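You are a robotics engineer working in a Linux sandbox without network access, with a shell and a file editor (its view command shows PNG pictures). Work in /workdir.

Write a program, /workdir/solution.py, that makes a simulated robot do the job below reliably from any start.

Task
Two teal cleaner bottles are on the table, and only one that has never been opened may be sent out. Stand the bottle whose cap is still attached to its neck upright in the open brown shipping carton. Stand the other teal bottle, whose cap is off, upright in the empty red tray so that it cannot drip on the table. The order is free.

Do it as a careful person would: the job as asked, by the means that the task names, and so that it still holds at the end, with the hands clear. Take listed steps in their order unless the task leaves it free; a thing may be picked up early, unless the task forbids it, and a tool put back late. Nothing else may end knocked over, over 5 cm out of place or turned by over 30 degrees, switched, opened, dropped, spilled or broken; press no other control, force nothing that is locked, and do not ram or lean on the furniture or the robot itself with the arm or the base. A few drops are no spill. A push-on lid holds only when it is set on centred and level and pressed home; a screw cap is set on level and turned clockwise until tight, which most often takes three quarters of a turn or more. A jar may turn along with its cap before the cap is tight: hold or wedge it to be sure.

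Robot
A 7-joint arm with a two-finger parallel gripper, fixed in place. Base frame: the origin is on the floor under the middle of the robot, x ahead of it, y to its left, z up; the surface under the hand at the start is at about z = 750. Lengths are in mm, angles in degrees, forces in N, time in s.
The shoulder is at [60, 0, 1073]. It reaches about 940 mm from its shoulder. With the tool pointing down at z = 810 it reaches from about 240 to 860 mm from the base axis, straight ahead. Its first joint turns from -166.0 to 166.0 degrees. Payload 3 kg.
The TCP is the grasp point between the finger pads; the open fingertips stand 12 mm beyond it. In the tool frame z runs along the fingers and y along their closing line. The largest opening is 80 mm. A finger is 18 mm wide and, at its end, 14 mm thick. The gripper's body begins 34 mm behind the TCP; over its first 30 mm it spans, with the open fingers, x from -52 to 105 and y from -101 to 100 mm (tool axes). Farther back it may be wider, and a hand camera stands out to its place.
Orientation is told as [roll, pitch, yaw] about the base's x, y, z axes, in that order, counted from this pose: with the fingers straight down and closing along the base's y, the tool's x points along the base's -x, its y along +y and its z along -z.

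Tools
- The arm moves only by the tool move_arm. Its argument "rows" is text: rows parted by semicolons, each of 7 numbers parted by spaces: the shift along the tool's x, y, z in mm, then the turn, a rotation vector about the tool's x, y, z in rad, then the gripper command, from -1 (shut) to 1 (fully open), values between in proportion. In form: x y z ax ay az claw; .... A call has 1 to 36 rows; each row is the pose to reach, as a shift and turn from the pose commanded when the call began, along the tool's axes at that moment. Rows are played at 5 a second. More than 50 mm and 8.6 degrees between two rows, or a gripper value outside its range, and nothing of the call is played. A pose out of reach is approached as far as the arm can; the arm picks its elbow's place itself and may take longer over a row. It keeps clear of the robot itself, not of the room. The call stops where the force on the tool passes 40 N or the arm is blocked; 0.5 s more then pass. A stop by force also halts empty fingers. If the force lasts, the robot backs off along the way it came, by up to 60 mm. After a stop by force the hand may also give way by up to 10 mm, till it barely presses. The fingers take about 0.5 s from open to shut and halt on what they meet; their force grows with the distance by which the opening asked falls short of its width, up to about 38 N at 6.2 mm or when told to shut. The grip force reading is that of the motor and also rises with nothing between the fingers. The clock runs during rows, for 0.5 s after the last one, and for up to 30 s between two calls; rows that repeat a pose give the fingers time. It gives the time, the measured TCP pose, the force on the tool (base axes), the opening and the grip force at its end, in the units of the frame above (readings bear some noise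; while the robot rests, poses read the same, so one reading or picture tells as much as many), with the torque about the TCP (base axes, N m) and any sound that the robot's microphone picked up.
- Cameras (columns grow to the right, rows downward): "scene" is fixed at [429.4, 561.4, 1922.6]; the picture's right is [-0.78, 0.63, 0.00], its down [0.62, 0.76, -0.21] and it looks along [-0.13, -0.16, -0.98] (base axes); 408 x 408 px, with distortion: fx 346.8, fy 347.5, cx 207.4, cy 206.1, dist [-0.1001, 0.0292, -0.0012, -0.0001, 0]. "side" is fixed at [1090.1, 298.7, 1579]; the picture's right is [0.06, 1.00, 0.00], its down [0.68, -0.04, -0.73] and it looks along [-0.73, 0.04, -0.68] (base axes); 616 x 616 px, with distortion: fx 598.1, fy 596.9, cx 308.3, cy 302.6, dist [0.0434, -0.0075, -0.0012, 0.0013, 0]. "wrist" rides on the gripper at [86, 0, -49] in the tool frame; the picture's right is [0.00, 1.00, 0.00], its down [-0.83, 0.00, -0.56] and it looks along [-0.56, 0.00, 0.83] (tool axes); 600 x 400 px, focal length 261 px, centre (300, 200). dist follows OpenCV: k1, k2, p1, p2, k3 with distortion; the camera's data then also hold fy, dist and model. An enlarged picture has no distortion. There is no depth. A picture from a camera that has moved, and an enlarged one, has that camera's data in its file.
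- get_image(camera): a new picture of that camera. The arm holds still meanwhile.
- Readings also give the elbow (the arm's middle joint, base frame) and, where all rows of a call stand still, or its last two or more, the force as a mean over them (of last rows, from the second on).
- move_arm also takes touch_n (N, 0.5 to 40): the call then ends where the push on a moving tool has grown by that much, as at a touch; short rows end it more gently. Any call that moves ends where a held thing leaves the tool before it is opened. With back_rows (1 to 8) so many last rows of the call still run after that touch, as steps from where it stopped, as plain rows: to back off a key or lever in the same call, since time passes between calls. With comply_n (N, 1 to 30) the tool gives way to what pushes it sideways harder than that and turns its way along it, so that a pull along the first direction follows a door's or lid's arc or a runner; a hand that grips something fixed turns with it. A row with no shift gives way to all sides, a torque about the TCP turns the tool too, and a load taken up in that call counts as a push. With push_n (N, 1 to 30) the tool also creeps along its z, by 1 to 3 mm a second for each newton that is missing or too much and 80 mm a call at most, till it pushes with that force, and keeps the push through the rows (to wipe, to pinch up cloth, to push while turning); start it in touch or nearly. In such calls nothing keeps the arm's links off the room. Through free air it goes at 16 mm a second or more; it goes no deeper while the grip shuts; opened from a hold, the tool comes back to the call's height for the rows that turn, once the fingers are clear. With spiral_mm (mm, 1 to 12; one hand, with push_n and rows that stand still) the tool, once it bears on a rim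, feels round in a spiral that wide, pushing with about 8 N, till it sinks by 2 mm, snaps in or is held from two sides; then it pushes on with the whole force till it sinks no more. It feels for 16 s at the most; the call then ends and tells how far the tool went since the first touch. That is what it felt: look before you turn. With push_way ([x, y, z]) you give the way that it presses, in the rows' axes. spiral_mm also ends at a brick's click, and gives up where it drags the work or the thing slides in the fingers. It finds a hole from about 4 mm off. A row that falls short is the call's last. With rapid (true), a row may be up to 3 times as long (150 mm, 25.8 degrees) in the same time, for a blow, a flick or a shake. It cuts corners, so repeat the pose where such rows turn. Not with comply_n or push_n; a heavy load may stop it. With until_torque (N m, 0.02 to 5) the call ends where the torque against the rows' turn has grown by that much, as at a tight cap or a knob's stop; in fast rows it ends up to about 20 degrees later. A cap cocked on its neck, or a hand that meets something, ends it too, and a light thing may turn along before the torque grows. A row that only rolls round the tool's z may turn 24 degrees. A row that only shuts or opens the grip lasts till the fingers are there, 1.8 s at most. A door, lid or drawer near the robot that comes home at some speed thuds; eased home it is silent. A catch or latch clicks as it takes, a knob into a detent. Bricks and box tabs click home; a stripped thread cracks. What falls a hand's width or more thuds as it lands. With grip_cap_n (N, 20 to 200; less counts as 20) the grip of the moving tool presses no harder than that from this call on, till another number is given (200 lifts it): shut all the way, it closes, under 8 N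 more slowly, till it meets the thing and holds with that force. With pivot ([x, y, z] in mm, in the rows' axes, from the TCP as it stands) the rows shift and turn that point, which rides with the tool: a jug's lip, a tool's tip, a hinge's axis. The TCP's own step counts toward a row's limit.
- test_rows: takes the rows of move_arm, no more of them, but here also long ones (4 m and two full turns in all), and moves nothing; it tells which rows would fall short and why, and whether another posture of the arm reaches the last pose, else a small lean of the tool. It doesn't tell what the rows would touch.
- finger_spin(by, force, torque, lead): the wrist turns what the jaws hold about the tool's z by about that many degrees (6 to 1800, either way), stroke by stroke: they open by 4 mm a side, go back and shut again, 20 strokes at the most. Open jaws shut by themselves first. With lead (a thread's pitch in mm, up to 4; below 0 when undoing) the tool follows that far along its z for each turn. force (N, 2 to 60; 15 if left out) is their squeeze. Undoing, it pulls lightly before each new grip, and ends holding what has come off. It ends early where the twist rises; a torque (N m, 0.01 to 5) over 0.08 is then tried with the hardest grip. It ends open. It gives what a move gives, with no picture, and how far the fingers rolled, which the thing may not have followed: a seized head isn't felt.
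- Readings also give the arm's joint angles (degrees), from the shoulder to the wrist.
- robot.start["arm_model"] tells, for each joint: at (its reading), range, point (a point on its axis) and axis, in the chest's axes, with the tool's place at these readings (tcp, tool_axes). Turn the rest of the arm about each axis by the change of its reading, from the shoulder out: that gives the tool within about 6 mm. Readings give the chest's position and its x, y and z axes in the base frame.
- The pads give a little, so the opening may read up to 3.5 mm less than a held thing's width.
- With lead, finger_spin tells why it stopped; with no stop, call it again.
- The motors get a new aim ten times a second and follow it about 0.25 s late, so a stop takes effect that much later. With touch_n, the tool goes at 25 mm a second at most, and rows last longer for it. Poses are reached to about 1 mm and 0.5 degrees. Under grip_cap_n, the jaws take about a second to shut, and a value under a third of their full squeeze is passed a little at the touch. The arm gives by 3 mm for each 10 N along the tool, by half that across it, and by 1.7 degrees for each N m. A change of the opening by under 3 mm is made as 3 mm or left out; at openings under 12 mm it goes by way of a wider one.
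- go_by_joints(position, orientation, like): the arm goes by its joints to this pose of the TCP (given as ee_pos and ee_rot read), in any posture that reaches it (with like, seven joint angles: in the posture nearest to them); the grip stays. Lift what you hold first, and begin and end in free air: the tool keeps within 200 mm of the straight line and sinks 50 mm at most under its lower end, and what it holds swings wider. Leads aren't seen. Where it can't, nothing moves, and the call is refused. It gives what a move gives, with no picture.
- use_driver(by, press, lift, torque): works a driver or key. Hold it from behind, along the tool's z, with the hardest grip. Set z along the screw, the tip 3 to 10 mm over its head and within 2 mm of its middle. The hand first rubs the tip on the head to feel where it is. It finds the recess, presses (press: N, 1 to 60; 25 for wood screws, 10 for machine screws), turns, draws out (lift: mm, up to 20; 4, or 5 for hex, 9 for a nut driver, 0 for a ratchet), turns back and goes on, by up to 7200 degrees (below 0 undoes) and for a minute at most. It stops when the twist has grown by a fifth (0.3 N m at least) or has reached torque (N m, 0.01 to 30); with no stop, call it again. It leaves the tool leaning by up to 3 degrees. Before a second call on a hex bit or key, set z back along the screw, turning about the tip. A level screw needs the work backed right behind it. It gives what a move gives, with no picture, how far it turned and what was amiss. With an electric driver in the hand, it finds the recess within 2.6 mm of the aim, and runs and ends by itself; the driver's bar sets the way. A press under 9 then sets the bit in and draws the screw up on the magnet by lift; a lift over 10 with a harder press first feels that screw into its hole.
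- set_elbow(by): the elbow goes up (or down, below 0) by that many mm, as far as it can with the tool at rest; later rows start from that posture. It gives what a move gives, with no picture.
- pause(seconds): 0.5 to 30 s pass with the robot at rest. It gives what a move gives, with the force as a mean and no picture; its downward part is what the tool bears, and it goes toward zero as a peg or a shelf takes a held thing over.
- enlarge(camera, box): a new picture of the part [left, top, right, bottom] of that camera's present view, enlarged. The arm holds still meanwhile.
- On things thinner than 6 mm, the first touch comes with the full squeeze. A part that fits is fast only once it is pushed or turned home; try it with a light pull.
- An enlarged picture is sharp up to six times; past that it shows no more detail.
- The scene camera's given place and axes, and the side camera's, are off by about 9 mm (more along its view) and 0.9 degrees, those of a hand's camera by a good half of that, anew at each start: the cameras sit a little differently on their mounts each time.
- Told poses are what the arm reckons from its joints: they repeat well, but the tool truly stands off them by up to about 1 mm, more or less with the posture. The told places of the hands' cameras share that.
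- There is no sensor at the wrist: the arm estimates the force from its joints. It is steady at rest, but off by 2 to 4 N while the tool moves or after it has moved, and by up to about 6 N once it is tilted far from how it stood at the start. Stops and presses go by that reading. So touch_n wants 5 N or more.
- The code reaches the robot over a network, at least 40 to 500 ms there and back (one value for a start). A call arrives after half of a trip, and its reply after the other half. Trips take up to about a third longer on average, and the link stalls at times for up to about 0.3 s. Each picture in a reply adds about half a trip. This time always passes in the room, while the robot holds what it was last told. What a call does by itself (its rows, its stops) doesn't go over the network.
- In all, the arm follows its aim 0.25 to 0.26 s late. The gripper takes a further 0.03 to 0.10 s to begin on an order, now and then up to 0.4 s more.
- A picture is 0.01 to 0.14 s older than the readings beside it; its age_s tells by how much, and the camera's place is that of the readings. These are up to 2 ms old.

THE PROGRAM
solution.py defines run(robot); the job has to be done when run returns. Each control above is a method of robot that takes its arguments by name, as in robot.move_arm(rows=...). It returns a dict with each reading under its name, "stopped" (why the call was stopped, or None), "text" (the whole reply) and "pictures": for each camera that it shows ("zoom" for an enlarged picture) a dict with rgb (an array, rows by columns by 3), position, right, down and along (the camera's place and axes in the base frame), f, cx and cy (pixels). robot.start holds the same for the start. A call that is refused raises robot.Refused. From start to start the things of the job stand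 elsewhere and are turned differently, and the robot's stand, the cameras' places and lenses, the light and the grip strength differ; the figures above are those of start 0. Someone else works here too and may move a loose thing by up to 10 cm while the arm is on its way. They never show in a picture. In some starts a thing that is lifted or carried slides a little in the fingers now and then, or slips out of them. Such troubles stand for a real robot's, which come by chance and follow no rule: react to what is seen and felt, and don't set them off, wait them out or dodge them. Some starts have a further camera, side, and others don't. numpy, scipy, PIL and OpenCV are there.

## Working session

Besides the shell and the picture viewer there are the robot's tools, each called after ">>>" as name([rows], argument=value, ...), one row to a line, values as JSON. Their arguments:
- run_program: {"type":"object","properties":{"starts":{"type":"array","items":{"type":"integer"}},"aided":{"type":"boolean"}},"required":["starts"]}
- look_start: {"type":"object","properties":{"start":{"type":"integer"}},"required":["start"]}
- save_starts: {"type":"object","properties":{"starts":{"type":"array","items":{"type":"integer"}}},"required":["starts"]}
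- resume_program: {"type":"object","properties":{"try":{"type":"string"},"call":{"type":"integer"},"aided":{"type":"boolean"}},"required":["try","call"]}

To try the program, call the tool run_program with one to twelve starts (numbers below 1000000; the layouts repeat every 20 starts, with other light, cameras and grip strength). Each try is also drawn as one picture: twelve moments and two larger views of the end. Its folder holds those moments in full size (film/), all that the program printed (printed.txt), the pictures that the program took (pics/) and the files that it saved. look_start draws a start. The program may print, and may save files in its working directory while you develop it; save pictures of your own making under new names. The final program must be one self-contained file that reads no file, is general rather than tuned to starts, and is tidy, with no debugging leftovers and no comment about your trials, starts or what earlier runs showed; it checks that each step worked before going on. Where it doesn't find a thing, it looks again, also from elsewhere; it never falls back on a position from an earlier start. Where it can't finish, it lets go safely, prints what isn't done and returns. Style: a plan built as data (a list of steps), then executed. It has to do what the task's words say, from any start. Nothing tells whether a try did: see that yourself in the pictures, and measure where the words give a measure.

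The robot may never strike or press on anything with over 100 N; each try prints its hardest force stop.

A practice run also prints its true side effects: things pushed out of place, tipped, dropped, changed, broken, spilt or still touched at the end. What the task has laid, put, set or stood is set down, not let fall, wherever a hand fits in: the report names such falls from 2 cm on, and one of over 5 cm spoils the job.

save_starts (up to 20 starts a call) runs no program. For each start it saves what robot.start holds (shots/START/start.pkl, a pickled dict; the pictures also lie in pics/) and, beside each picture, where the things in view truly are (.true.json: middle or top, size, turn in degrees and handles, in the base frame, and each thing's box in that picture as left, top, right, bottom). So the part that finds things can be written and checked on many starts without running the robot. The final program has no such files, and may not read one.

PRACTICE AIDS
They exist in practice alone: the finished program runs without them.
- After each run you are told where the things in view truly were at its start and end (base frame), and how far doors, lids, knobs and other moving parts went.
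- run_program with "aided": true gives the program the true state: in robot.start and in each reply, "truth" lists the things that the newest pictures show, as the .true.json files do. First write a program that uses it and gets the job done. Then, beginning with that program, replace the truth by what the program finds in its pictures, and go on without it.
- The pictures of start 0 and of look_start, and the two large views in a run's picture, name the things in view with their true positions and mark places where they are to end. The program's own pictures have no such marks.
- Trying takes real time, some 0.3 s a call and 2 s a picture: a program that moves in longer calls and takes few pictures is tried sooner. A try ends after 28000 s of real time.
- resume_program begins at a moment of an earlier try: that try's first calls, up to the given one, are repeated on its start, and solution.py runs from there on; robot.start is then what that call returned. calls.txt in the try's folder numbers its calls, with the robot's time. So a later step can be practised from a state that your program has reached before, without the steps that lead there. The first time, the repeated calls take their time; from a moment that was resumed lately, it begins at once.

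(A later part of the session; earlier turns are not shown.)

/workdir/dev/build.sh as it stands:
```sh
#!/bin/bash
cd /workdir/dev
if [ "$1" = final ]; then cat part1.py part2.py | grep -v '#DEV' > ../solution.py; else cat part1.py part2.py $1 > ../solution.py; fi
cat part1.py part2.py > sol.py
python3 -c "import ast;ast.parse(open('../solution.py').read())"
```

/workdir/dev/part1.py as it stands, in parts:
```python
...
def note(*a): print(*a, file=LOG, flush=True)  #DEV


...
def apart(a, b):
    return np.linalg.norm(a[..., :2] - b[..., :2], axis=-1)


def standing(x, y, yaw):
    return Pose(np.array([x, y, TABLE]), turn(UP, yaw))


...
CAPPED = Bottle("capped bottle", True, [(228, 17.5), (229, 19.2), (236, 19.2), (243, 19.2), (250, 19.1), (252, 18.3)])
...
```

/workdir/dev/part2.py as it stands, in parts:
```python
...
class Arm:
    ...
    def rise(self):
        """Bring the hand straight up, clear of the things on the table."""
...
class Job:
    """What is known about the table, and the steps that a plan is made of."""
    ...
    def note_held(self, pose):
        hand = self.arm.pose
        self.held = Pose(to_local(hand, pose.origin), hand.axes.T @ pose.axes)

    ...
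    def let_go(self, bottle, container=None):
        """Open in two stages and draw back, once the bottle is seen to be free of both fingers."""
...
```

```bash
cd /workdir/runs; cat 013_start19/calls.txt | cut -c1-150 | sed -n 25,45p; cut -c1-200 057_start19/log.txt | head -90
```

```text
25 40.7 s move_arm
26 41.1 s get_image
27 42.9 s move_arm
28 43.3 s get_image
29 44.8 s move_arm
30 46.6 s move_arm
31 48.5 s move_arm
32 50.1 s move_arm
33 51.6 s move_arm
34 54.2 s move_arm
35 54.6 s get_image
36 56.8 s move_arm
37 57.1 s get_image
38 58.5 s move_arm
39 58.9 s get_image
40 60.5 s move_arm
41 61.0 s get_image
42 62.4 s move_arm
43 64.2 s move_arm
44 66.1 s move_arm
45 67.7 s move_arm
== survey []
   60.5 [371.7, 430.2, 1049.1, -69.2, -0.0] F [0.0, -1.2, -0.4] w 80.1 3  
   62.3 [372.5, 430.0, 1130.0, -69.1, -0.2] F [0.6, -0.7, -1.7] w 80.1 4  
   66.3 [158.2, 511.1, 1250.4, -14.9, 33.7] F [0.3, 0.0, -1.5] w 80.1 16  
   69.1 [365.4, 420.8, 1250.1, -15.3, 33.9] F [0.4, -2.2, -0.5] w 80.1 7  
   71.8 [515.2, 251.9, 1251.0, -14.7, 34.0] F [-0.5, 0.9, -0.9] w 80.1 7  
mount [ 2.      3.25   -5.375   0.0375] 0.8787754
capped bottle [426.8 141.6 750. ] 20 0.0 match 0.56 shade nan
capped bottle [167.2 500.  750. ] 93 0.0 match 0.50 shade 0.88
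capped bottle [167.2 500.  750. ] 93 0.0 match 0.50 shade 0.88
capped bottle [167.2 500.  750. ] 93 0.0 match 0.50 shade 0.88
capped bottle [167.2 500.  750. ] -87 0.0 match 0.50 shade 0.88
capped bottle [408.4 173.2 750. ] -20 0.0 match 0.49 shade 0.94
capped bottle [465.6 146.  750. ] 40 0.0 match 0.48 shade nan
capped bottle [458.8 163.6 750. ] 114 0.0 match 0.44 shade 0.93
capped bottle [396. 196. 750.] 0 0.0 match 0.44 shade 0.80
capped bottle [396. 196. 750.] 180 0.0 match 0.44 shade 0.80
open bottle [406.8 543.6 750. ] -53 0.0 match 1.62 shade 0.17
open bottle [462.4  95.6 750. ] -61 0.0 match 0.81 shade nan
open bottle [462.4  95.6 750. ] 119 0.0 match 0.81 shade nan
open bottle [462.4  95.6 750. ] 119 0.0 match 0.81 shade nan
open bottle [417.6 148.8 750. ] 148 0.0 match 0.69 shade 1.00
open bottle [437.6 165.6 750. ] 109 0.0 match 0.65 shade 0.97
open bottle [405.2 169.6 750. ] 153 0.0 match 0.60 shade 1.11
open bottle [169.2 507.2 750. ] 87 0.0 match 0.52 shade 0.91
open bottle [193.6 482.8 750. ] 172 0.0 match 0.39 shade 0.81
open bottle [161.6 488.4 750. ] 80 0.0 match 0.29 shade 0.83
== locate ['capped bottle', 'brown carton']
   78.8 [580.3, 179.5, 1199.8, -14.9, 22.2] F [0.2, -0.5, 0.2] w 80.1 4  
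brown carton [616. 192. 150.] [0.69 0.49 0.69]
brown carton [672. 293. 175.] [0.88 0.12 0.76]
   82.9 [433.8, 361.6, 1251.0, -15.0, 34.2] F [-0.4, 0.3, 2.5] w 80.1 7  ['heard: thud, thud, thud']
   85.7 [551.4, 169.0, 1249.7, -15.3, 33.8] F [0.2, 0.1, 2.6] w 80.1 7  
   88.5 [577.3, -54.6, 1251.2, -14.6, 34.3] F [-0.2, 0.3, 2.3] w 80.1 7  
   93.1 [580.9, 179.2, 1199.3, -15.0, 21.8] F [2.2, 0.2, 1.8] w 80.1 7  
brown carton [616. 194. 150.] [1.   0.6  0.97]
   97.7 [159.5, 511.6, 1249.2, -15.0, 34.0] F [0.4, -0.6, 2.6] w 80.1 15  
   100.5 [365.6, 421.0, 1249.3, -15.0, 34.0] F [-1.3, 0.8, 1.8] w 80.1 7  
   103.3 [513.9, 251.8, 1251.0, -15.1, 34.1] F [-0.8, 0.8, 3.7] w 80.1 7  
capped bottle [407.2 542.8 750. ] -53 0.0 match 0.76 shade 0.35
capped bottle [407.2 542.8 750. ] -53 0.0 match 0.76 shade 0.35
capped bottle [407.2 542.8 750. ] 127 0.0 match 0.76 shade 0.35
capped bottle [407.2 542.8 750. ] 127 0.0 match 0.76 shade 0.35
capped bottle [420. 508. 750.] 126 0.0 match 0.43 shade 0.57
fallen [-46. 417. 845.] 51 24 0.76
  upright 0.26
!! the capped bottle has fallen over
== grasp_fallen ['capped bottle', 'brown carton']
fallen grip [ 31. 451. 920. -70.   0.] -0.4 368 [-119.  385.  993.  -94.   51.]
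   110.9 [29.7, 449.9, 1099.6, -70.2, -0.2] F [0.3, -0.2, 0.5] w 80.1 15  
   112.2 [31.5, 450.5, 1099.9, -69.9, 0.2] F [0.1, 0.3, 1.0] w 80.1 2  
fallen [-46. 416. 848.] 52 24 0.4
  upright 0.24
!! the fallen capped bottle is no longer where it was
== locate ['capped bottle', 'brown carton']
   114.4 [31.3, 450.7, 1130.7, -69.9, 0.2] F [-0.5, 1.7, 0.2] w 80.1 2  
   118.7 [579.5, 180.9, 1199.8, -14.8, 21.8] F [-1.9, 0.2, 1.6] w 80.1 17  
brown carton [616. 194. 150.] [1.   0.6  0.98]
   124.4 [-39.6, 379.1, 1198.7, -15.3, 22.0] F [-1.3, -0.7, 0.8] w 80.1 18  
capped bottle [-118.4  390.7  750. ] -92 0.0 match 0.30 shade 0.90
   127.7 [-132.4, 360.5, 1214.3, -15.1, 25.6] F [2.0, 1.9, 1.2] w 80.1 10  ["out of reach, approached as far as the arm can: row 3 (row 3: the arm would meet the robot's body; short by 10.0 mm and 1.0
!! the arm fell short of its aim
== locate ['capped bottle', 'brown carton']
   132.8 [579.2, 180.7, 1200.2, -15.1, 22.1] F [-0.1, 0.8, 1.4] w 80.1 20  
brown carton [616. 194. 150.] [1.   0.59 0.97]
   137.3 [157.5, 510.2, 1251.6, -15.2, 34.0] F [0.0, -0.9, 1.0] w 80.1 15  
   140.0 [365.8, 421.5, 1250.4, -14.7, 34.0] F [0.8, -0.8, 2.3] w 80.1 7  
   142.8 [514.4, 252.2, 1249.6, -15.1, 34.1] F [0.1, 0.2, 2.1] w 80.1 7  
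capped bottle [407.6 542.4 750. ] -53 0.0 match 0.77 shade 0.34
capped bottle [407.6 542.4 750. ] 127 0.0 match 0.77 shade 0.34
capped bottle [407.6 542.4 750. ] 127 0.0 match 0.77 shade 0.34
capped bottle [407.6 542.4 750. ] 127 0.0 match 0.77 shade 0.34
capped bottle [419.6 507.2 750. ] 126 0.0 match 0.43 shade 0.55
fallen [-47. 415. 845.] 50 24 0.79
  upright 0.23
!! the capped bottle has fallen over
== grasp_fallen ['capped bottle', 'brown carton']
fallen grip [ 29. 449. 922. -70.   0.] -0.4 366 [-119.  382.  993.  -94.   50.]
   150.1 [27.8, 449.4, 1100.4, -69.9, 0.2] F [0.6, -0.6, 1.5] w 80.1 15  
   151.3 [28.9, 448.1, 1102.2, -69.8, -0.4] F [1.0, -0.7, 1.0] w 80.1 2  
fallen [-46. 417. 845.] 50 23 0.42
  upright 0.31
!! the fallen capped bottle is no longer where it was
== locate ['capped bottle', 'brown carton']
   156.8 [579.4, 181.7, 1201.2, -14.9, 22.2] F [1.6, 0.2, 1.3] w 80.1 17  
brown carton [616. 194. 150.] [1.   0.59 0.97]
   161.8 [-39.5, 376.2, 1200.8, -15.0, 22.1] F [2.5, 1.6, 2.4] w 80.1 18  
capped bottle [-119.6  387.9  750. ] -92 0.0 match 0.29 shade 0.87
   164.4 [-132.0, 359.3, 1216.1, -15.3, 25.8] F [1.9, 0.8, 0.2] w 80.1 10  ["out of reach, approached as far as the arm can: row 3 (row 3: the arm would meet the robot's body; short by 12.0 mm and 2.0
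!! the arm fell short of its aim
```

View /workdir/runs/057_start19/film.png

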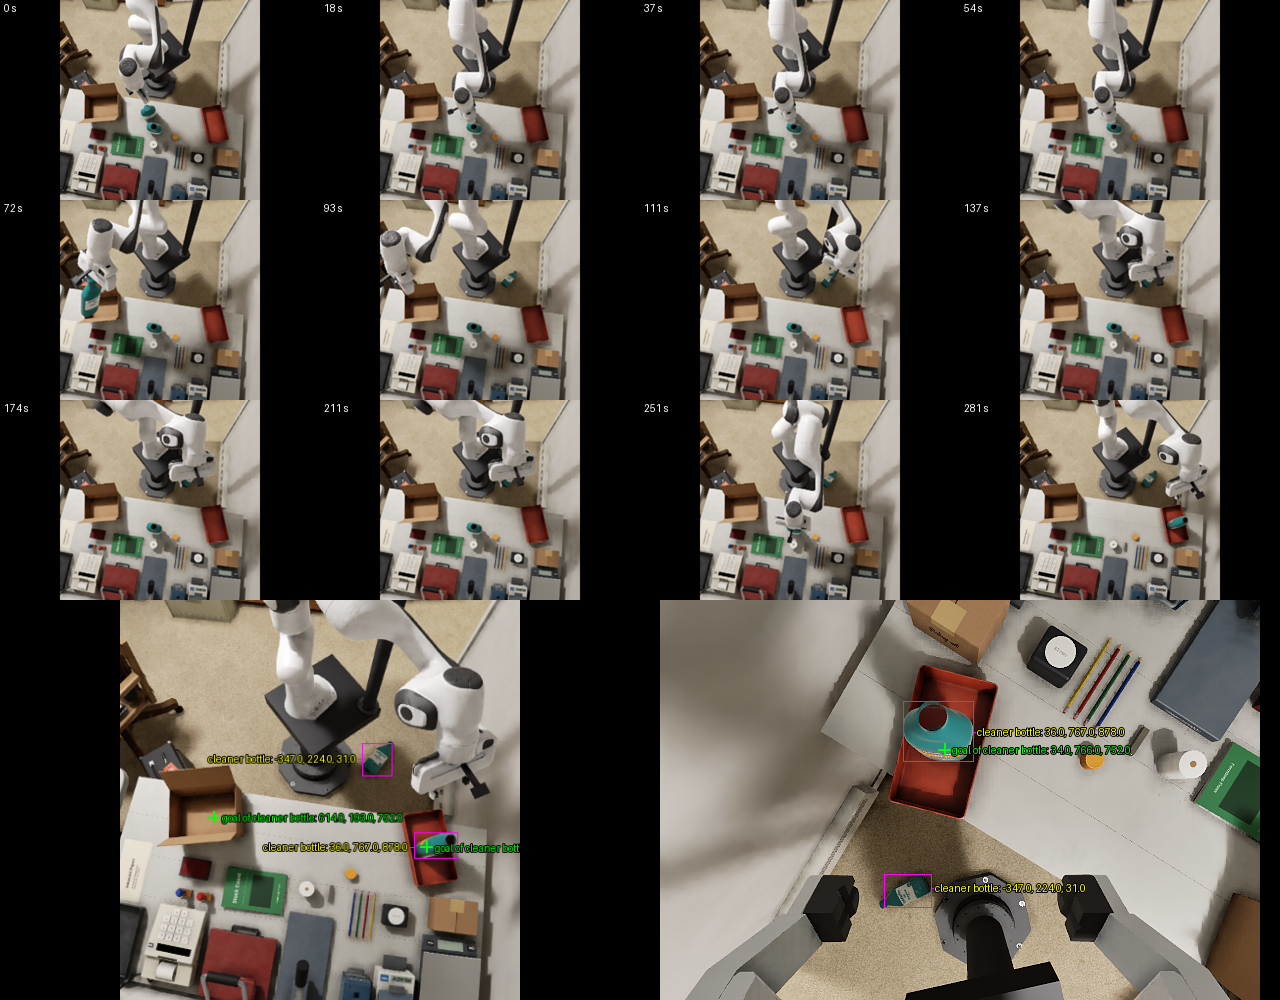

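```bash
cd /workdir/runs; ls 013_start19 013_start19/pics | head -60; cut -c1-220 013_start19/printed.txt | head -70; cat /workdir/dev/exp17.py
```

```text
013_start19:
calls.txt
film
film.png
log.pkl
log.txt
pics
printed.txt
solution.py

013_start19/pics:
000_scene.json
000_scene.png
000_side.json
000_side.png
000_wrist.json
000_wrist.png
012_wrist.json
012_wrist.png
014_wrist.json
014_wrist.png
016_wrist.json
016_wrist.png
019_wrist.json
019_wrist.png
028_wrist.json
028_wrist.png
030_wrist.json
030_wrist.png
032_wrist.json
032_wrist.png
035_wrist.json
035_wrist.png
044_wrist.json
044_wrist.png
046_wrist.json
046_wrist.png
048_wrist.json
048_wrist.png
051_wrist.json
051_wrist.png
060_wrist.json
060_wrist.png
062_wrist.json
062_wrist.png
064_wrist.json
064_wrist.png
067_wrist.json
067_wrist.png
076_wrist.json
076_wrist.png
078_wrist.json
078_wrist.png
080_wrist.json
080_wrist.png
083_wrist.json
083_wrist.png
092_wrist.json
092_wrist.png
094_wrist.json
w 38.5>38.5 slid 0 touch stage open up
w 38.5>38.5 slid 0 touch stage open up
w 38.5>38.5 slid 8 touch stage(0,4,t0) open(0,17,t0) up
w 38.5>38.5 slid 8 touch(0,-2,t0) stage(0,4,t0) open(0,18,t0) up
w 38.8>38.8 slid 9 touch stage(-1,2,t1) open(1,16,t1) up(0,2,t0)
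w 38.5>38.5 slid 8 touch(0,-2,t1) stage(0,4,t0) open(0,17,t1) up
w 39.2>38.8 slid 9 touch stage open(0,17,t0) up
w 40.2>39.9 slid 9 touch(0,8,t4) stage(0,0,t4) open(0,9,t0) up

def run(robot):
    job = Job(robot); arm = job.arm
    job.survey()
    b = OPEN
    def truth(tag):
        rep = robot.get_image(camera="scene")
        tr = [t for t in rep.get("truth") or [] if t["name"] == "cleaner bottle"]
        tr.sort(key=lambda t: apart(np.array(t["centre"]), arm.pose.origin))
        h = job.held_pose() if job.held else None
        note("T", tag, tr and {k: tr[0][k] for k in tr[0] if k in ("centre", "tilt", "yaw")}, h and (np.round(to_base(h, 124 * UP)), round(lean(h))))
    for k in range(2):
        try:
            job.find(b)
            break
        except Fallen:
            pass
        try:
            job.grasp_fallen(b, None)
            truth("grasped")
            for aim in job.trail[1:]:
                arm.move(aim, pace=12, within=15); truth("up")
            across = arm.pose.axes[:, 1]
            starts = [nudged(job.held_pose(), np.r_[0, 0, 0, lag * across], GRIP * UP) for lag in (0, -12, 12)]
            pose, value = b.best_fit([arm.view()], starts, FREELY / 2, about=GRIP * UP)
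            note("raised", np.round(to_base(pose, 124 * UP)), round(lean(pose), 1), round(value, 2))
            job.lower(b, TABLE); truth("lowered")
            job.let_go(b); truth("free")
        except Setback as e:
            note("!!", e); job.make_safe(b)
```

```bash
cd /workdir/runs; tail -60 013_start19/solution.py; cut -c1-170 013_start19/log.txt | sed -n 1,70p
```

```text
        l=s.last
        extra=[x for x in l['text'].split('\n') if x.split(':')[0] not in ('time_s','ee_pos','ee_rot','wrist_force','moment','width','gripper_force','joint angles','elbow','joints allow a turn about the tool\'s z of','chest position','chest axes','mean force')]
        say(tag,l['time_s'],np.round(s.state()).tolist(),'F',l['wrist_force'],'w',l['width'],l['gripper_force'],np.round(l['joint angles']).tolist(),extra)
    def pic(s,cam,tag):
        r=s.r.get_image(camera=cam)
        tr=r.get('truth') or []
        s.log.append(dict(tag=tag,cam=cam,pic=r['pictures'][cam],truth=tr,last={k:v for k,v in s.last.items() if k not in('pictures','truth')}))
        return tr
def things(tr,old=None):
    o=dict(old or {})
    bs=[t for t in tr if t['name']=='cleaner bottle']
    lids=[t for t in tr if t['name']=='lid' and t['centre'][2]>900]
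    for t in tr:
        if 'top' in t: o['carton' if 'carton' in t['name'] else 'tray']=np.r_[t['top'][:2],750,t['yaw'],0]
    for name,b in zip(('capped','open'),bs): 
        if len(bs)==2: o[name]=np.r_[b['centre'],b['yaw'],b['tilt']]
    for k in o:
        if old and k in old and np.abs(o[k]-old[k])[:2].max()>4: say('   CHANGED',k,old[k],o[k])
    return o
def polar(r,b,z): return np.array([60+r*np.cos(np.radians(b)),r*np.sin(np.radians(b)),z])
def run(robot):
    a=Arm(robot)
    try: job(a,robot)
    finally: pickle.dump(a.log,open('log.pkl','wb'))
def look(a,xy,tag,o):
    r=np.hypot(xy[0]-60,xy[1]); b=bearing(xy)
    a.go(polar(min(r-40,640),b,1200),-15,20 if r<700 else 35,tag='look')
    return things(a.pic('wrist',tag),o)
def job(a,robot):
    o=things(robot.start['truth'])
    p=a.pose()[0]
    a.go([p[0],p[1],1150],tag='rise')
    name='capped'
    def st(tag):
        nonlocal o
        tr=a.pic('wrist',tag); a.log[-1]['pic']=None
        bs=[t for t in tr if t['name']=='cleaner bottle']
        b=min(bs,key=lambda t:np.hypot(*(np.array(t['centre'][:2])-o[name][:2])))
        new=np.r_[b['centre'],b['yaw'],b['tilt']]; d=a.pose()[1].T@(new-o[name])[:3]; o[name]=new
        return '%s(%d,%d,t%d)'%(tag,d[0],d[1],new[4]) if np.abs(d[:2]).max()>2 or new[4]>0 else tag
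    for gz in (985,985,985,985,985,985,985,985):
        if o[name][4]>8: break
        tw=wrap(o[name][3]-bearing(o[name]),-170); tw=tw-180 if tw>10 else tw
        xy=o[name][:2].copy()
        a.go(np.r_[xy,1060],tw,0)
        a.go(np.r_[xy,gz],step=20); a.grip(-1,n=3); w=a.last['width']; t0=a.last['time_s']
        for q in (np.r_[xy,gz+60],np.r_[xy,gz+25]):
            if a.last['width']>20: a.go(q,step=20)
        if a.last['width']>20:
            a.go(np.r_[xy,gz-5],step=3,touch_n=8)
        if a.last['width']>20:
            out=['w %.1f>%.1f slid %.0f'%(w,a.last['width'],a.pose()[0][2]-gz),st('touch')]
            a.grip((a.last["width"]+5)/40-1,n=4); out.append(st('stage'))
            a.grip(1,n=1); out.append(st('open'))
        else:
            out=['LOST']; robot.pause(seconds=2); a.grip(1,n=1)
        p=a.pose()[0]
        a.go(np.r_[p[:2],1070]); out.append(st('up'))
        if o[name][4]>0: robot.pause(seconds=2); out.append(st('rest'))
        print(' '.join(out))
rise err 0.4 1.3 [365.0, 344.0, 1150.0, -228.0, 0.0] F [0.8, -0.3, 0.2] w 80.1 0.0 [47.0, -18.0, 2.0, 126.0, 0.0, 72.0, 48.0] []
 err 0.5 8.0 [374.0, 431.0, 1060.0, -69.0, -0.0] F [0.8, 0.5, 2.1] w 80.1 0.1 [58.0, -2.0, -4.0, 122.0, 0.0, 59.0, -111.0] []
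 err 0.2 9.8 [374.0, 431.0, 985.0, -69.0, -0.0] F [0.5, -1.1, 1.5] w 80.1 0.1 [57.0, 4.0, -3.0, 128.0, 0.0, 49.0, -111.0] []
grip 11.7 [374.0, 431.0, 985.0, -69.0, -0.0] F [0.4, -1.2, 1.4] w 38.5 41.9 [57.0, 4.0, -3.0, 128.0, 0.0, 49.0, -111.0] []
 err 0.1 13.4 [374.0, 431.0, 1045.0, -69.0, -0.0] F [0.8, -1.5, -1.0] w 38.5 42.5 [56.0, -1.0, -2.0, 124.0, 0.0, 57.0, -111.0] []
 err 0.6 14.9 [374.0, 431.0, 1010.0, -69.0, -0.0] F [0.7, -0.4, -2.3] w 38.5 41.9 [56.0, 2.0, -2.0, 126.0, 0.0, 52.0, -111.0] []
 err 5.4 18.2 [374.0, 430.0, 985.0, -69.0, -0.0] F [0.5, -0.2, -0.1] w 38.5 42.2 [56.0, 4.0, -2.0, 127.0, 0.0, 50.0, -111.0] ["stopped in row 12: the force on the tool ch
grip 20.4 [374.0, 431.0, 986.0, -69.0, -0.0] F [0.6, -0.7, 2.6] w 43.8 0.0 [56.0, 4.0, -2.0, 127.0, 0.0, 50.0, -111.0] []
grip 22.5 [374.0, 431.0, 986.0, -69.0, -0.0] F [0.8, -0.5, 2.5] w 79.4 0.1 [56.0, 4.0, -2.0, 127.0, 0.0, 50.0, -111.0] []
 err 0.5 24.8 [374.0, 430.0, 1070.0, -69.0, -0.0] F [0.8, -1.0, 1.7] w 79.4 0.0 [55.0, -2.0, -1.0, 122.0, 0.0, 61.0, -111.0] []
 err 0.6 26.6 [373.0, 429.0, 1060.0, -69.0, -0.0] F [1.4, 0.5, 2.0] w 79.4 0.0 [55.0, -2.0, -1.0, 123.0, 0.0, 59.0, -111.0] []
 err 0.3 28.4 [373.0, 429.0, 985.0, -69.0, -0.0] F [0.4, 0.2, 1.2] w 79.4 0.0 [54.0, 3.0, -0.0, 128.0, 0.0, 49.0, -111.0] []
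grip 30.1 [374.0, 429.0, 985.0, -69.0, -0.0] F [0.1, 0.4, 1.0] w 38.5 41.8 [54.0, 3.0, -0.0, 128.0, 0.0, 49.0, -111.0] []
 err 0.2 32.0 [373.0, 429.0, 1045.0, -69.0, -0.0] F [0.6, 1.5, -2.1] w 38.5 41.5 [54.0, -1.0, 0.0, 124.0, 0.0, 58.0, -111.0] []
 err 0.4 33.4 [373.0, 429.0, 1010.0, -69.0, -0.0] F [0.4, -1.4, -0.7] w 38.5 42.2 [53.0, 1.0, 0.0, 126.0, 0.0, 52.0, -111.0] []
 err 5.2 36.5 [373.0, 430.0, 985.0, -69.0, -0.0] F [1.0, 1.0, -1.3] w 38.5 41.8 [53.0, 3.0, 1.0, 128.0, 0.0, 49.0, -111.0] ["stopped in row 11: the force on the tool chan
grip 38.9 [373.0, 430.0, 985.0, -69.0, -0.0] F [1.1, 1.1, 0.6] w 43.8 0.1 [53.0, 4.0, 1.0, 128.0, 0.0, 49.0, -111.0] []
grip 40.7 [373.0, 430.0, 985.0, -69.0, -0.0] F [1.2, 1.2, 0.5] w 79.4 0.0 [53.0, 4.0, 1.0, 128.0, 0.0, 49.0, -111.0] []
 err 0.4 42.9 [373.0, 430.0, 1070.0, -69.0, -0.0] F [0.5, 1.7, 1.8] w 79.4 0.1 [52.0, -2.0, 2.0, 122.0, 0.0, 61.0, -111.0] []
 err 0.6 44.8 [372.0, 430.0, 1059.0, -69.0, -0.0] F [1.5, -1.0, 3.2] w 79.4 0.1 [52.0, -2.0, 2.0, 123.0, 0.0, 59.0, -111.0] []
 err 0.4 46.6 [372.0, 430.0, 985.0, -69.0, -0.0] F [-0.2, 0.1, -0.2] w 79.4 0.0 [52.0, 3.0, 2.0, 128.0, 0.0, 49.0, -111.0] []
grip 48.5 [372.0, 430.0, 985.0, -69.0, -0.0] F [-0.3, -0.1, 0.0] w 38.5 41.6 [52.0, 3.0, 2.0, 128.0, 0.0, 49.0, -111.0] []
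 err 0.7 50.1 [371.0, 430.0, 1045.0, -69.0, -0.0] F [0.6, 0.0, -2.2] w 38.5 42.2 [51.0, -1.0, 3.0, 124.0, 0.0, 58.0, -111.0] []
 err 0.7 51.6 [372.0, 431.0, 1010.0, -69.0, -0.0] F [1.1, 1.5, -1.4] w 38.5 42.3 [51.0, 1.0, 3.0, 127.0, 0.0, 52.0, -111.0] []
 err 13.3 54.2 [373.0, 431.0, 993.0, -69.0, -0.0] F [0.1, 1.3, -0.6] w 38.5 41.8 [51.0, 3.0, 3.0, 127.0, 0.0, 50.0, -111.0] ["stopped in row 9: the force on the tool chan
grip 56.8 [372.0, 430.0, 993.0, -69.0, -0.0] F [0.4, 1.4, 0.4] w 43.4 0.1 [51.0, 3.0, 3.0, 127.0, 0.0, 50.0, -111.0] []
grip 58.5 [372.0, 430.0, 993.0, -69.0, -0.0] F [0.3, 1.5, 0.9] w 80.1 0.1 [51.0, 3.0, 3.0, 127.0, -0.0, 50.0, -111.0] []
 err 0.6 60.5 [372.0, 430.0, 1069.0, -69.0, -0.0] F [0.0, -1.0, -0.1] w 80.1 0.0 [50.0, -3.0, 4.0, 122.0, 0.0, 60.0, -111.0] []
 err 0.5 62.4 [366.0, 411.0, 1060.0, -68.0, -0.0] F [-0.3, 0.1, -1.2] w 80.1 0.1 [50.0, -5.0, 3.0, 126.0, 0.0, 59.0, -112.0] []
 err 8.7 64.2 [366.0, 410.0, 994.0, -68.0, -0.0] F [-0.7, 0.7, 1.2] w 80.1 0.1 [49.0, -1.0, 4.0, 132.0, 0.0, 49.0, -112.0] ['stops so far: 1, the hardest at 40 N', 'stopp
grip 66.1 [366.0, 410.0, 994.0, -68.0, 0.0] F [-0.6, 0.4, 1.0] w 38.5 42.3 [49.0, -0.0, 4.0, 132.0, 0.0, 49.0, -112.0] ['stops so far: 1, the hardest at 40 N']
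 err 0.5 67.7 [366.0, 411.0, 1045.0, -69.0, -0.0] F [0.8, -0.4, -0.9] w 38.5 41.7 [49.0, -4.0, 4.0, 128.0, 0.0, 57.0, -112.0] ['stops so far: 1, the hardest at 40 N']
 err 0.6 69.2 [366.0, 411.0, 1010.0, -69.0, 0.0] F [0.7, -1.5, -0.6] w 38.5 41.8 [49.0, -2.0, 4.0, 130.0, 0.0, 52.0, -112.0] ['stops so far: 1, the hardest at 40 N']
 err 13.3 71.8 [366.0, 412.0, 993.0, -69.0, -0.0] F [-0.3, 0.8, -1.1] w 38.5 42.1 [49.0, -0.0, 5.0, 131.0, 0.0, 49.0, -112.0] ['stops so far: 1, the hardest at 40 N', "st
grip 74.1 [366.0, 411.0, 993.0, -68.0, 0.0] F [-0.4, 1.2, 0.2] w 43.4 0.0 [49.0, -0.0, 4.0, 131.0, 0.0, 49.0, -112.0] ['stops so far: 1, the hardest at 40 N']
grip 75.9 [366.0, 411.0, 993.0, -68.0, 0.0] F [-0.3, 1.1, 0.6] w 80.1 0.0 [49.0, -0.0, 4.0, 131.0, 0.0, 49.0, -112.0] ['stops so far: 1, the hardest at 40 N']
 err 0.8 77.9 [366.0, 410.0, 1069.0, -68.0, 0.0] F [0.9, -1.1, -0.7] w 80.1 0.1 [48.0, -6.0, 5.0, 126.0, 1.0, 60.0, -112.0] ['stops so far: 1, the hardest at 40 N']
 err 0.8 79.6 [361.0, 391.0, 1059.0, -68.0, -0.0] F [2.6, 0.4, -1.4] w 80.1 0.0 [48.0, -8.0, 4.0, 130.0, 1.0, 58.0, -113.0] ['stops so far: 1, the hardest at 40 N']
 err 7.8 81.5 [361.0, 392.0, 993.0, -68.0, -0.0] F [-1.8, -1.0, 15.0] w 80.1 0.0 [48.0, -3.0, 5.0, 134.0, 0.0, 49.0, -112.0] ['stops so far: 1, the hardest at 40 N']
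grip 83.3 [361.0, 391.0, 994.0, -67.0, 0.0] F [-1.9, -2.8, 18.1] w 38.8 42.2 [47.0, -3.0, 5.0, 135.0, 0.0, 49.0, -113.0] ['stops so far: 1, the hardest at 40 N']
 err 7.5 85.0 [361.0, 391.0, 1038.0, -67.0, -0.0] F [1.1, -0.4, -1.9] w 38.8 42.6 [47.0, -7.0, 5.0, 132.0, 1.0, 55.0, -114.0] ['stops so far: 1, the hardest at 40 N']
 err 0.3 86.4 [361.0, 391.0, 1010.0, -67.0, -0.0] F [1.1, 0.2, -0.9] w 38.8 41.9 [47.0, -5.0, 5.0, 134.0, 1.0, 51.0, -114.0] ['stops so far: 1, the hardest at 40 N']
 err 13.9 89.0 [361.0, 392.0, 994.0, -67.0, -0.0] F [0.6, -0.2, -1.1] w 38.8 41.3 [47.0, -4.0, 5.0, 135.0, 1.0, 48.0, -114.0] ['stops so far: 1, the hardest at 40 N', "st
grip 91.3 [361.0, 391.0, 994.0, -67.0, -1.0] F [0.1, 0.7, 1.3] w 44.1 0.5 [47.0, -3.0, 5.0, 135.0, 1.0, 49.0, -114.0] ['stops so far: 1, the hardest at 40 N']
grip 93.1 [361.0, 391.0, 994.0, -67.0, -0.0] F [1.7, 0.9, 0.7] w 80.1 0.1 [47.0, -4.0, 5.0, 135.0, 1.0, 48.0, -114.0] ['stops so far: 1, the hardest at 40 N']
 err 1.4 95.2 [361.0, 391.0, 1069.0, -67.0, -0.0] F [0.9, 0.6, -1.2] w 80.1 0.1 [46.0, -9.0, 6.0, 129.0, 1.0, 60.0, -114.0] ['stops so far: 1, the hardest at 40 N']
 err 0.7 97.0 [355.0, 371.0, 1061.0, -67.0, 0.0] F [0.3, 0.5, -1.9] w 80.1 0.0 [46.0, -12.0, 5.0, 134.0, 1.0, 58.0, -114.0] ['stops so far: 1, the hardest at 40 N']
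 err 8.5 98.8 [356.0, 371.0, 994.0, -67.0, 0.0] F [-0.4, -0.4, 0.5] w 80.1 0.1 [46.0, -6.0, 6.0, 138.0, 1.0, 48.0, -114.0] ['stops so far: 2, the hardest at 40 N', 'stopp
grip 100.5 [356.0, 372.0, 993.0, -67.0, 0.0] F [-0.1, 0.1, 1.0] w 38.5 42.2 [46.0, -6.0, 6.0, 138.0, 1.0, 48.0, -114.0] ['stops so far: 2, the hardest at 40 N']
 err 0.6 102.2 [355.0, 371.0, 1045.0, -67.0, 0.0] F [1.6, -0.4, -1.6] w 38.5 42.3 [46.0, -11.0, 6.0, 135.0, 1.0, 56.0, -114.0] ['stops so far: 2, the hardest at 40 N']
 err 0.5 103.6 [355.0, 372.0, 1010.0, -67.0, 0.0] F [-0.3, 0.1, 0.7] w 38.5 41.9 [46.0, -8.0, 6.0, 138.0, 1.0, 50.0, -114.0] ['stops so far: 2, the hardest at 40 N']
 err 13.5 106.2 [356.0, 372.0, 994.0, -67.0, 0.0] F [0.3, -0.3, -0.1] w 38.5 42.8 [45.0, -6.0, 6.0, 138.0, 1.0, 48.0, -114.0] ['stops so far: 2, the hardest at 40 N', "st
grip 108.5 [355.0, 371.0, 994.0, -67.0, 0.0] F [0.4, 0.3, 0.4] w 43.4 0.0 [45.0, -7.0, 6.0, 139.0, 1.0, 48.0, -114.0] ['stops so far: 2, the hardest at 40 N']
grip 110.4 [355.0, 371.0, 993.0, -67.0, 0.0] F [0.2, 0.6, 0.8] w 79.4 0.0 [45.0, -7.0, 6.0, 139.0, 1.0, 48.0, -114.0] ['stops so far: 2, the hardest at 40 N']
 err 1.4 112.4 [355.0, 371.0, 1069.0, -67.0, 0.0] F [-0.1, -0.3, -1.2] w 79.4 0.0 [45.0, -12.0, 6.0, 133.0, 1.0, 60.0, -114.0] ['stops so far: 2, the hardest at 40 N']
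 err 0.4 114.2 [349.0, 351.0, 1060.0, -66.0, 0.0] F [0.3, 1.3, -0.9] w 79.4 0.1 [45.0, -15.0, 6.0, 137.0, 2.0, 58.0, -116.0] ['stops so far: 2, the hardest at 40 N']
 err 7.8 116.0 [350.0, 351.0, 993.0, -66.0, 0.0] F [-1.1, -2.2, 17.2] w 79.8 1.7 [45.0, -9.0, 6.0, 142.0, 1.0, 48.0, -115.0] ['stops so far: 2, the hardest at 40 N']
grip 118.0 [350.0, 351.0, 994.0, -66.0, 0.0] F [-0.9, -2.2, 20.2] w 39.2 42.2 [44.0, -9.0, 6.0, 142.0, 1.0, 48.0, -115.0] ['stops so far: 2, the hardest at 40 N']
 err 8.0 119.8 [348.0, 350.0, 1037.0, -66.0, 0.0] F [0.4, 0.5, -1.2] w 39.2 42.2 [45.0, -14.0, 6.0, 140.0, 2.0, 54.0, -116.0] ['stops so far: 2, the hardest at 40 N']
 err 0.3 121.3 [349.0, 351.0, 1010.0, -65.0, 0.0] F [-0.8, -1.0, -0.6] w 38.8 41.6 [44.0, -11.0, 6.0, 141.0, 2.0, 50.0, -116.0] ['stops so far: 2, the hardest at 40 N']
 err 13.7 123.8 [349.0, 351.0, 994.0, -66.0, 0.0] F [0.2, 0.6, -0.5] w 38.8 42.1 [44.0, -10.0, 6.0, 142.0, 1.0, 48.0, -116.0] ['stops so far: 2, the hardest at 40 N', "st
grip 126.2 [349.0, 352.0, 994.0, -66.0, 0.0] F [0.9, 0.2, 0.0] w 44.1 0.1 [44.0, -10.0, 6.0, 142.0, 1.0, 48.0, -116.0] ['stops so far: 2, the hardest at 40 N']
grip 128.0 [349.0, 352.0, 993.0, -66.0, 0.0] F [1.1, 0.3, 1.2] w 80.1 0.1 [44.0, -10.0, 6.0, 142.0, 1.0, 48.0, -116.0] ['stops so far: 2, the hardest at 40 N']
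 err 1.5 129.9 [348.0, 351.0, 1069.0, -66.0, 0.0] F [-0.7, -0.8, -3.4] w 80.1 0.0 [44.0, -16.0, 6.0, 136.0, 2.0, 59.0, -116.0] ['stops so far: 2, the hardest at 40 N']
 err 1.0 131.7 [343.0, 332.0, 1060.0, -64.0, -0.0] F [0.4, 0.1, -0.9] w 80.1 0.0 [44.0, -18.0, 5.0, 140.0, 2.0, 58.0, -117.0] ['stops so far: 2, the hardest at 40 N']
 err 8.7 133.5 [344.0, 330.0, 994.0, -64.0, -0.0] F [0.0, 0.4, -0.6] w 80.1 0.1 [44.0, -13.0, 6.0, 146.0, 2.0, 48.0, -117.0] ['stops so far: 3, the hardest at 40 N', 'sto
grip 135.3 [344.0, 330.0, 994.0, -64.0, 0.0] F [-0.3, 0.9, -1.4] w 40.2 41.7 [44.0, -13.0, 6.0, 146.0, 2.0, 48.0, -117.0] ['stops so far: 3, the hardest at 40 N']
 err 0.3 137.0 [343.0, 331.0, 1045.0, -64.0, -0.0] F [-0.6, 1.6, -1.9] w 39.9 41.5 [44.0, -18.0, 5.0, 142.0, 2.0, 56.0, -118.0] ['stops so far: 3, the hardest at 40 N']
 err 1.1 138.4 [343.0, 330.0, 1010.0, -64.0, -0.0] F [0.0, 0.8, -0.2] w 39.9 41.7 [44.0, -15.0, 6.0, 144.0, 2.0, 50.0, -117.0] ['stops so far: 3, the hardest at 40 N']
 err 13.7 140.9 [344.0, 331.0, 994.0, -64.0, -0.0] F [0.4, 0.4, -1.4] w 39.9 41.8 [44.0, -13.0, 6.0, 145.0, 2.0, 48.0, -117.0] ['stops so far: 3, the hardest at 40 N', "s
```

```bash
cd /workdir/dev; cat > exp18.py <<'E'

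def run(robot):
    job = Job(robot); arm = job.arm
    arm.mount = np.array([2, 3.25, -5.375, 0.04]); arm.opening = 0
    pose = standing(373, 431, 165)
    job.known[CAPPED] = pose; job.note_held(pose)
    def truth(tag):
        rep = robot.get_image(camera="scene")
        tr = [t for t in rep.get("truth") or [] if t["name"] == "cleaner bottle"]
        tr.sort(key=lambda t: apart(np.array(t["centre"]), arm.pose.origin))
        note("T", tag, tr and {k: tr[0][k] for k in tr[0] if k in ("centre", "tilt", "yaw")})
    truth("start")
    try:
        job.let_go(CAPPED)
    except Setback as e:
        note("!!", e)
    truth("end")
    arm.rise()
    truth("up")
E
./build.sh exp18.py
```

```text
(no output)
```

>>> resume_program(try="runs/013_start19", call=35, aided=true)

```text
start 19: the program ran to its end; ended at 79 s after 16 calls; force stops 0; side effects: none; picture: runs/058_start19/film.png
truly, at the start (base frame, mm): cleaner bottle middle [374.0, 431.0, 874.0], turned 165.0 degrees; shipping carton top [614.0, 193.0, 752.0], turned -31.0 degrees; cleaner bottle middle [405.0, 542.0, 874.0], turned -51.0 degrees; outgoing post tray top [34.0, 766.0, 752.0], turned -118.0 degrees; lid middle [374.0, 431.0, 989.0], turned 165.0 degrees; shipping carton back flap middle [669.0, 285.0, 891.0], turned to 115.0 degrees (shut 0.0, open 130.0); shipping carton front flap middle [560.0, 101.0, 891.0], turned to 115.0 degrees (shut 0.0, open 130.0); shipping carton middle [614.0, 193.0, 800.0], turned -31.0 degrees; paper roll middle [474.0, 622.0, 778.0], turned -135.0 degrees
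truly, at the end (base frame, mm): cleaner bottle middle [371.0, 430.0, 874.0], turned 165.0 degrees; shipping carton top [614.0, 193.0, 752.0], turned -31.0 degrees; cleaner bottle middle [405.0, 542.0, 874.0], turned -51.0 degrees; outgoing post tray top [34.0, 766.0, 752.0], turned -118.0 degrees; lid middle [371.0, 430.0, 989.0], turned 165.0 degrees; shipping carton back flap middle [669.0, 285.0, 891.0], turned to 115.0 degrees (shut 0.0, open 130.0); paper roll middle [474.0, 622.0, 778.0], turned -135.0 degrees; lid middle [318.0, 672.0, 762.0], turned -135.0 degrees; shipping carton front flap middle [560.0, 101.0, 891.0], turned to 115.0 degrees (shut 0.0, open 130.0)
truly, parts that move: shipping carton back flap turns from 0 (shut) to 130 (open) degrees: 115 at the start, 115 to 115 on the way, 115 at the end; shipping carton front flap turns from 0 (shut) to 130 (open) degrees: 115 at the start, 115 to 115 on the way, 115 at the end
```

```bash
cd /workdir/runs; cut -c1-200 058_start19/log.txt
```

```text
T start {'centre': [372.0, 432.0, 874.0], 'yaw': 165.0, 'tilt': 0}
   57.1 [371.9, 430.2, 993.3, -69.2, -0.2] F [0.1, 1.4, 1.0] w 44.4 4  
   58.5 [371.8, 430.2, 993.2, -69.2, -0.2] F [0.0, 1.4, 1.5] w 80.1 2  
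let go [-2.  21.8  8.2] 1.18
   60.8 [371.8, 430.3, 993.3, -69.2, -0.1] F [0.2, 1.7, 1.5] w 47.9 3  
   66.0 [372.8, 432.6, 967.4, -69.1, -0.1] F [-1.2, -1.0, 14.0] w 48.3 22  
   67.3 [373.0, 430.8, 967.9, -69.0, -0.2] F [-0.3, 0.2, 1.7] w 47.9 2  
   68.5 [371.4, 430.7, 967.8, -69.1, -0.0] F [0.3, -0.6, -0.5] w 47.9 2  
   70.3 [371.5, 430.8, 967.8, -69.1, -0.0] F [-0.1, -0.7, -0.4] w 44.1 4  
   71.7 [371.5, 430.8, 967.8, -69.1, -0.0] F [0.0, -0.6, -0.5] w 80.1 2  
let go [  2.8   1.6 -17.1] 0.63
   74.4 [371.7, 430.2, 1037.7, -69.1, -0.0] F [2.2, 0.7, 1.4] w 80.1 6  
T end {'centre': [371.0, 430.0, 874.0], 'yaw': 165.0, 'tilt': 0}
   76.2 [371.5, 430.5, 1049.6, -69.1, -0.2] F [0.3, 1.1, 0.9] w 80.1 2  
   77.9 [371.2, 430.5, 1129.9, -69.1, -0.0] F [0.7, -1.3, 1.4] w 80.1 4  
T up {'centre': [371.0, 430.0, 874.0], 'yaw': 165.0, 'tilt': 0}
```

```bash
cd /workdir/dev; ./build.sh
```

```text
(no output)
```

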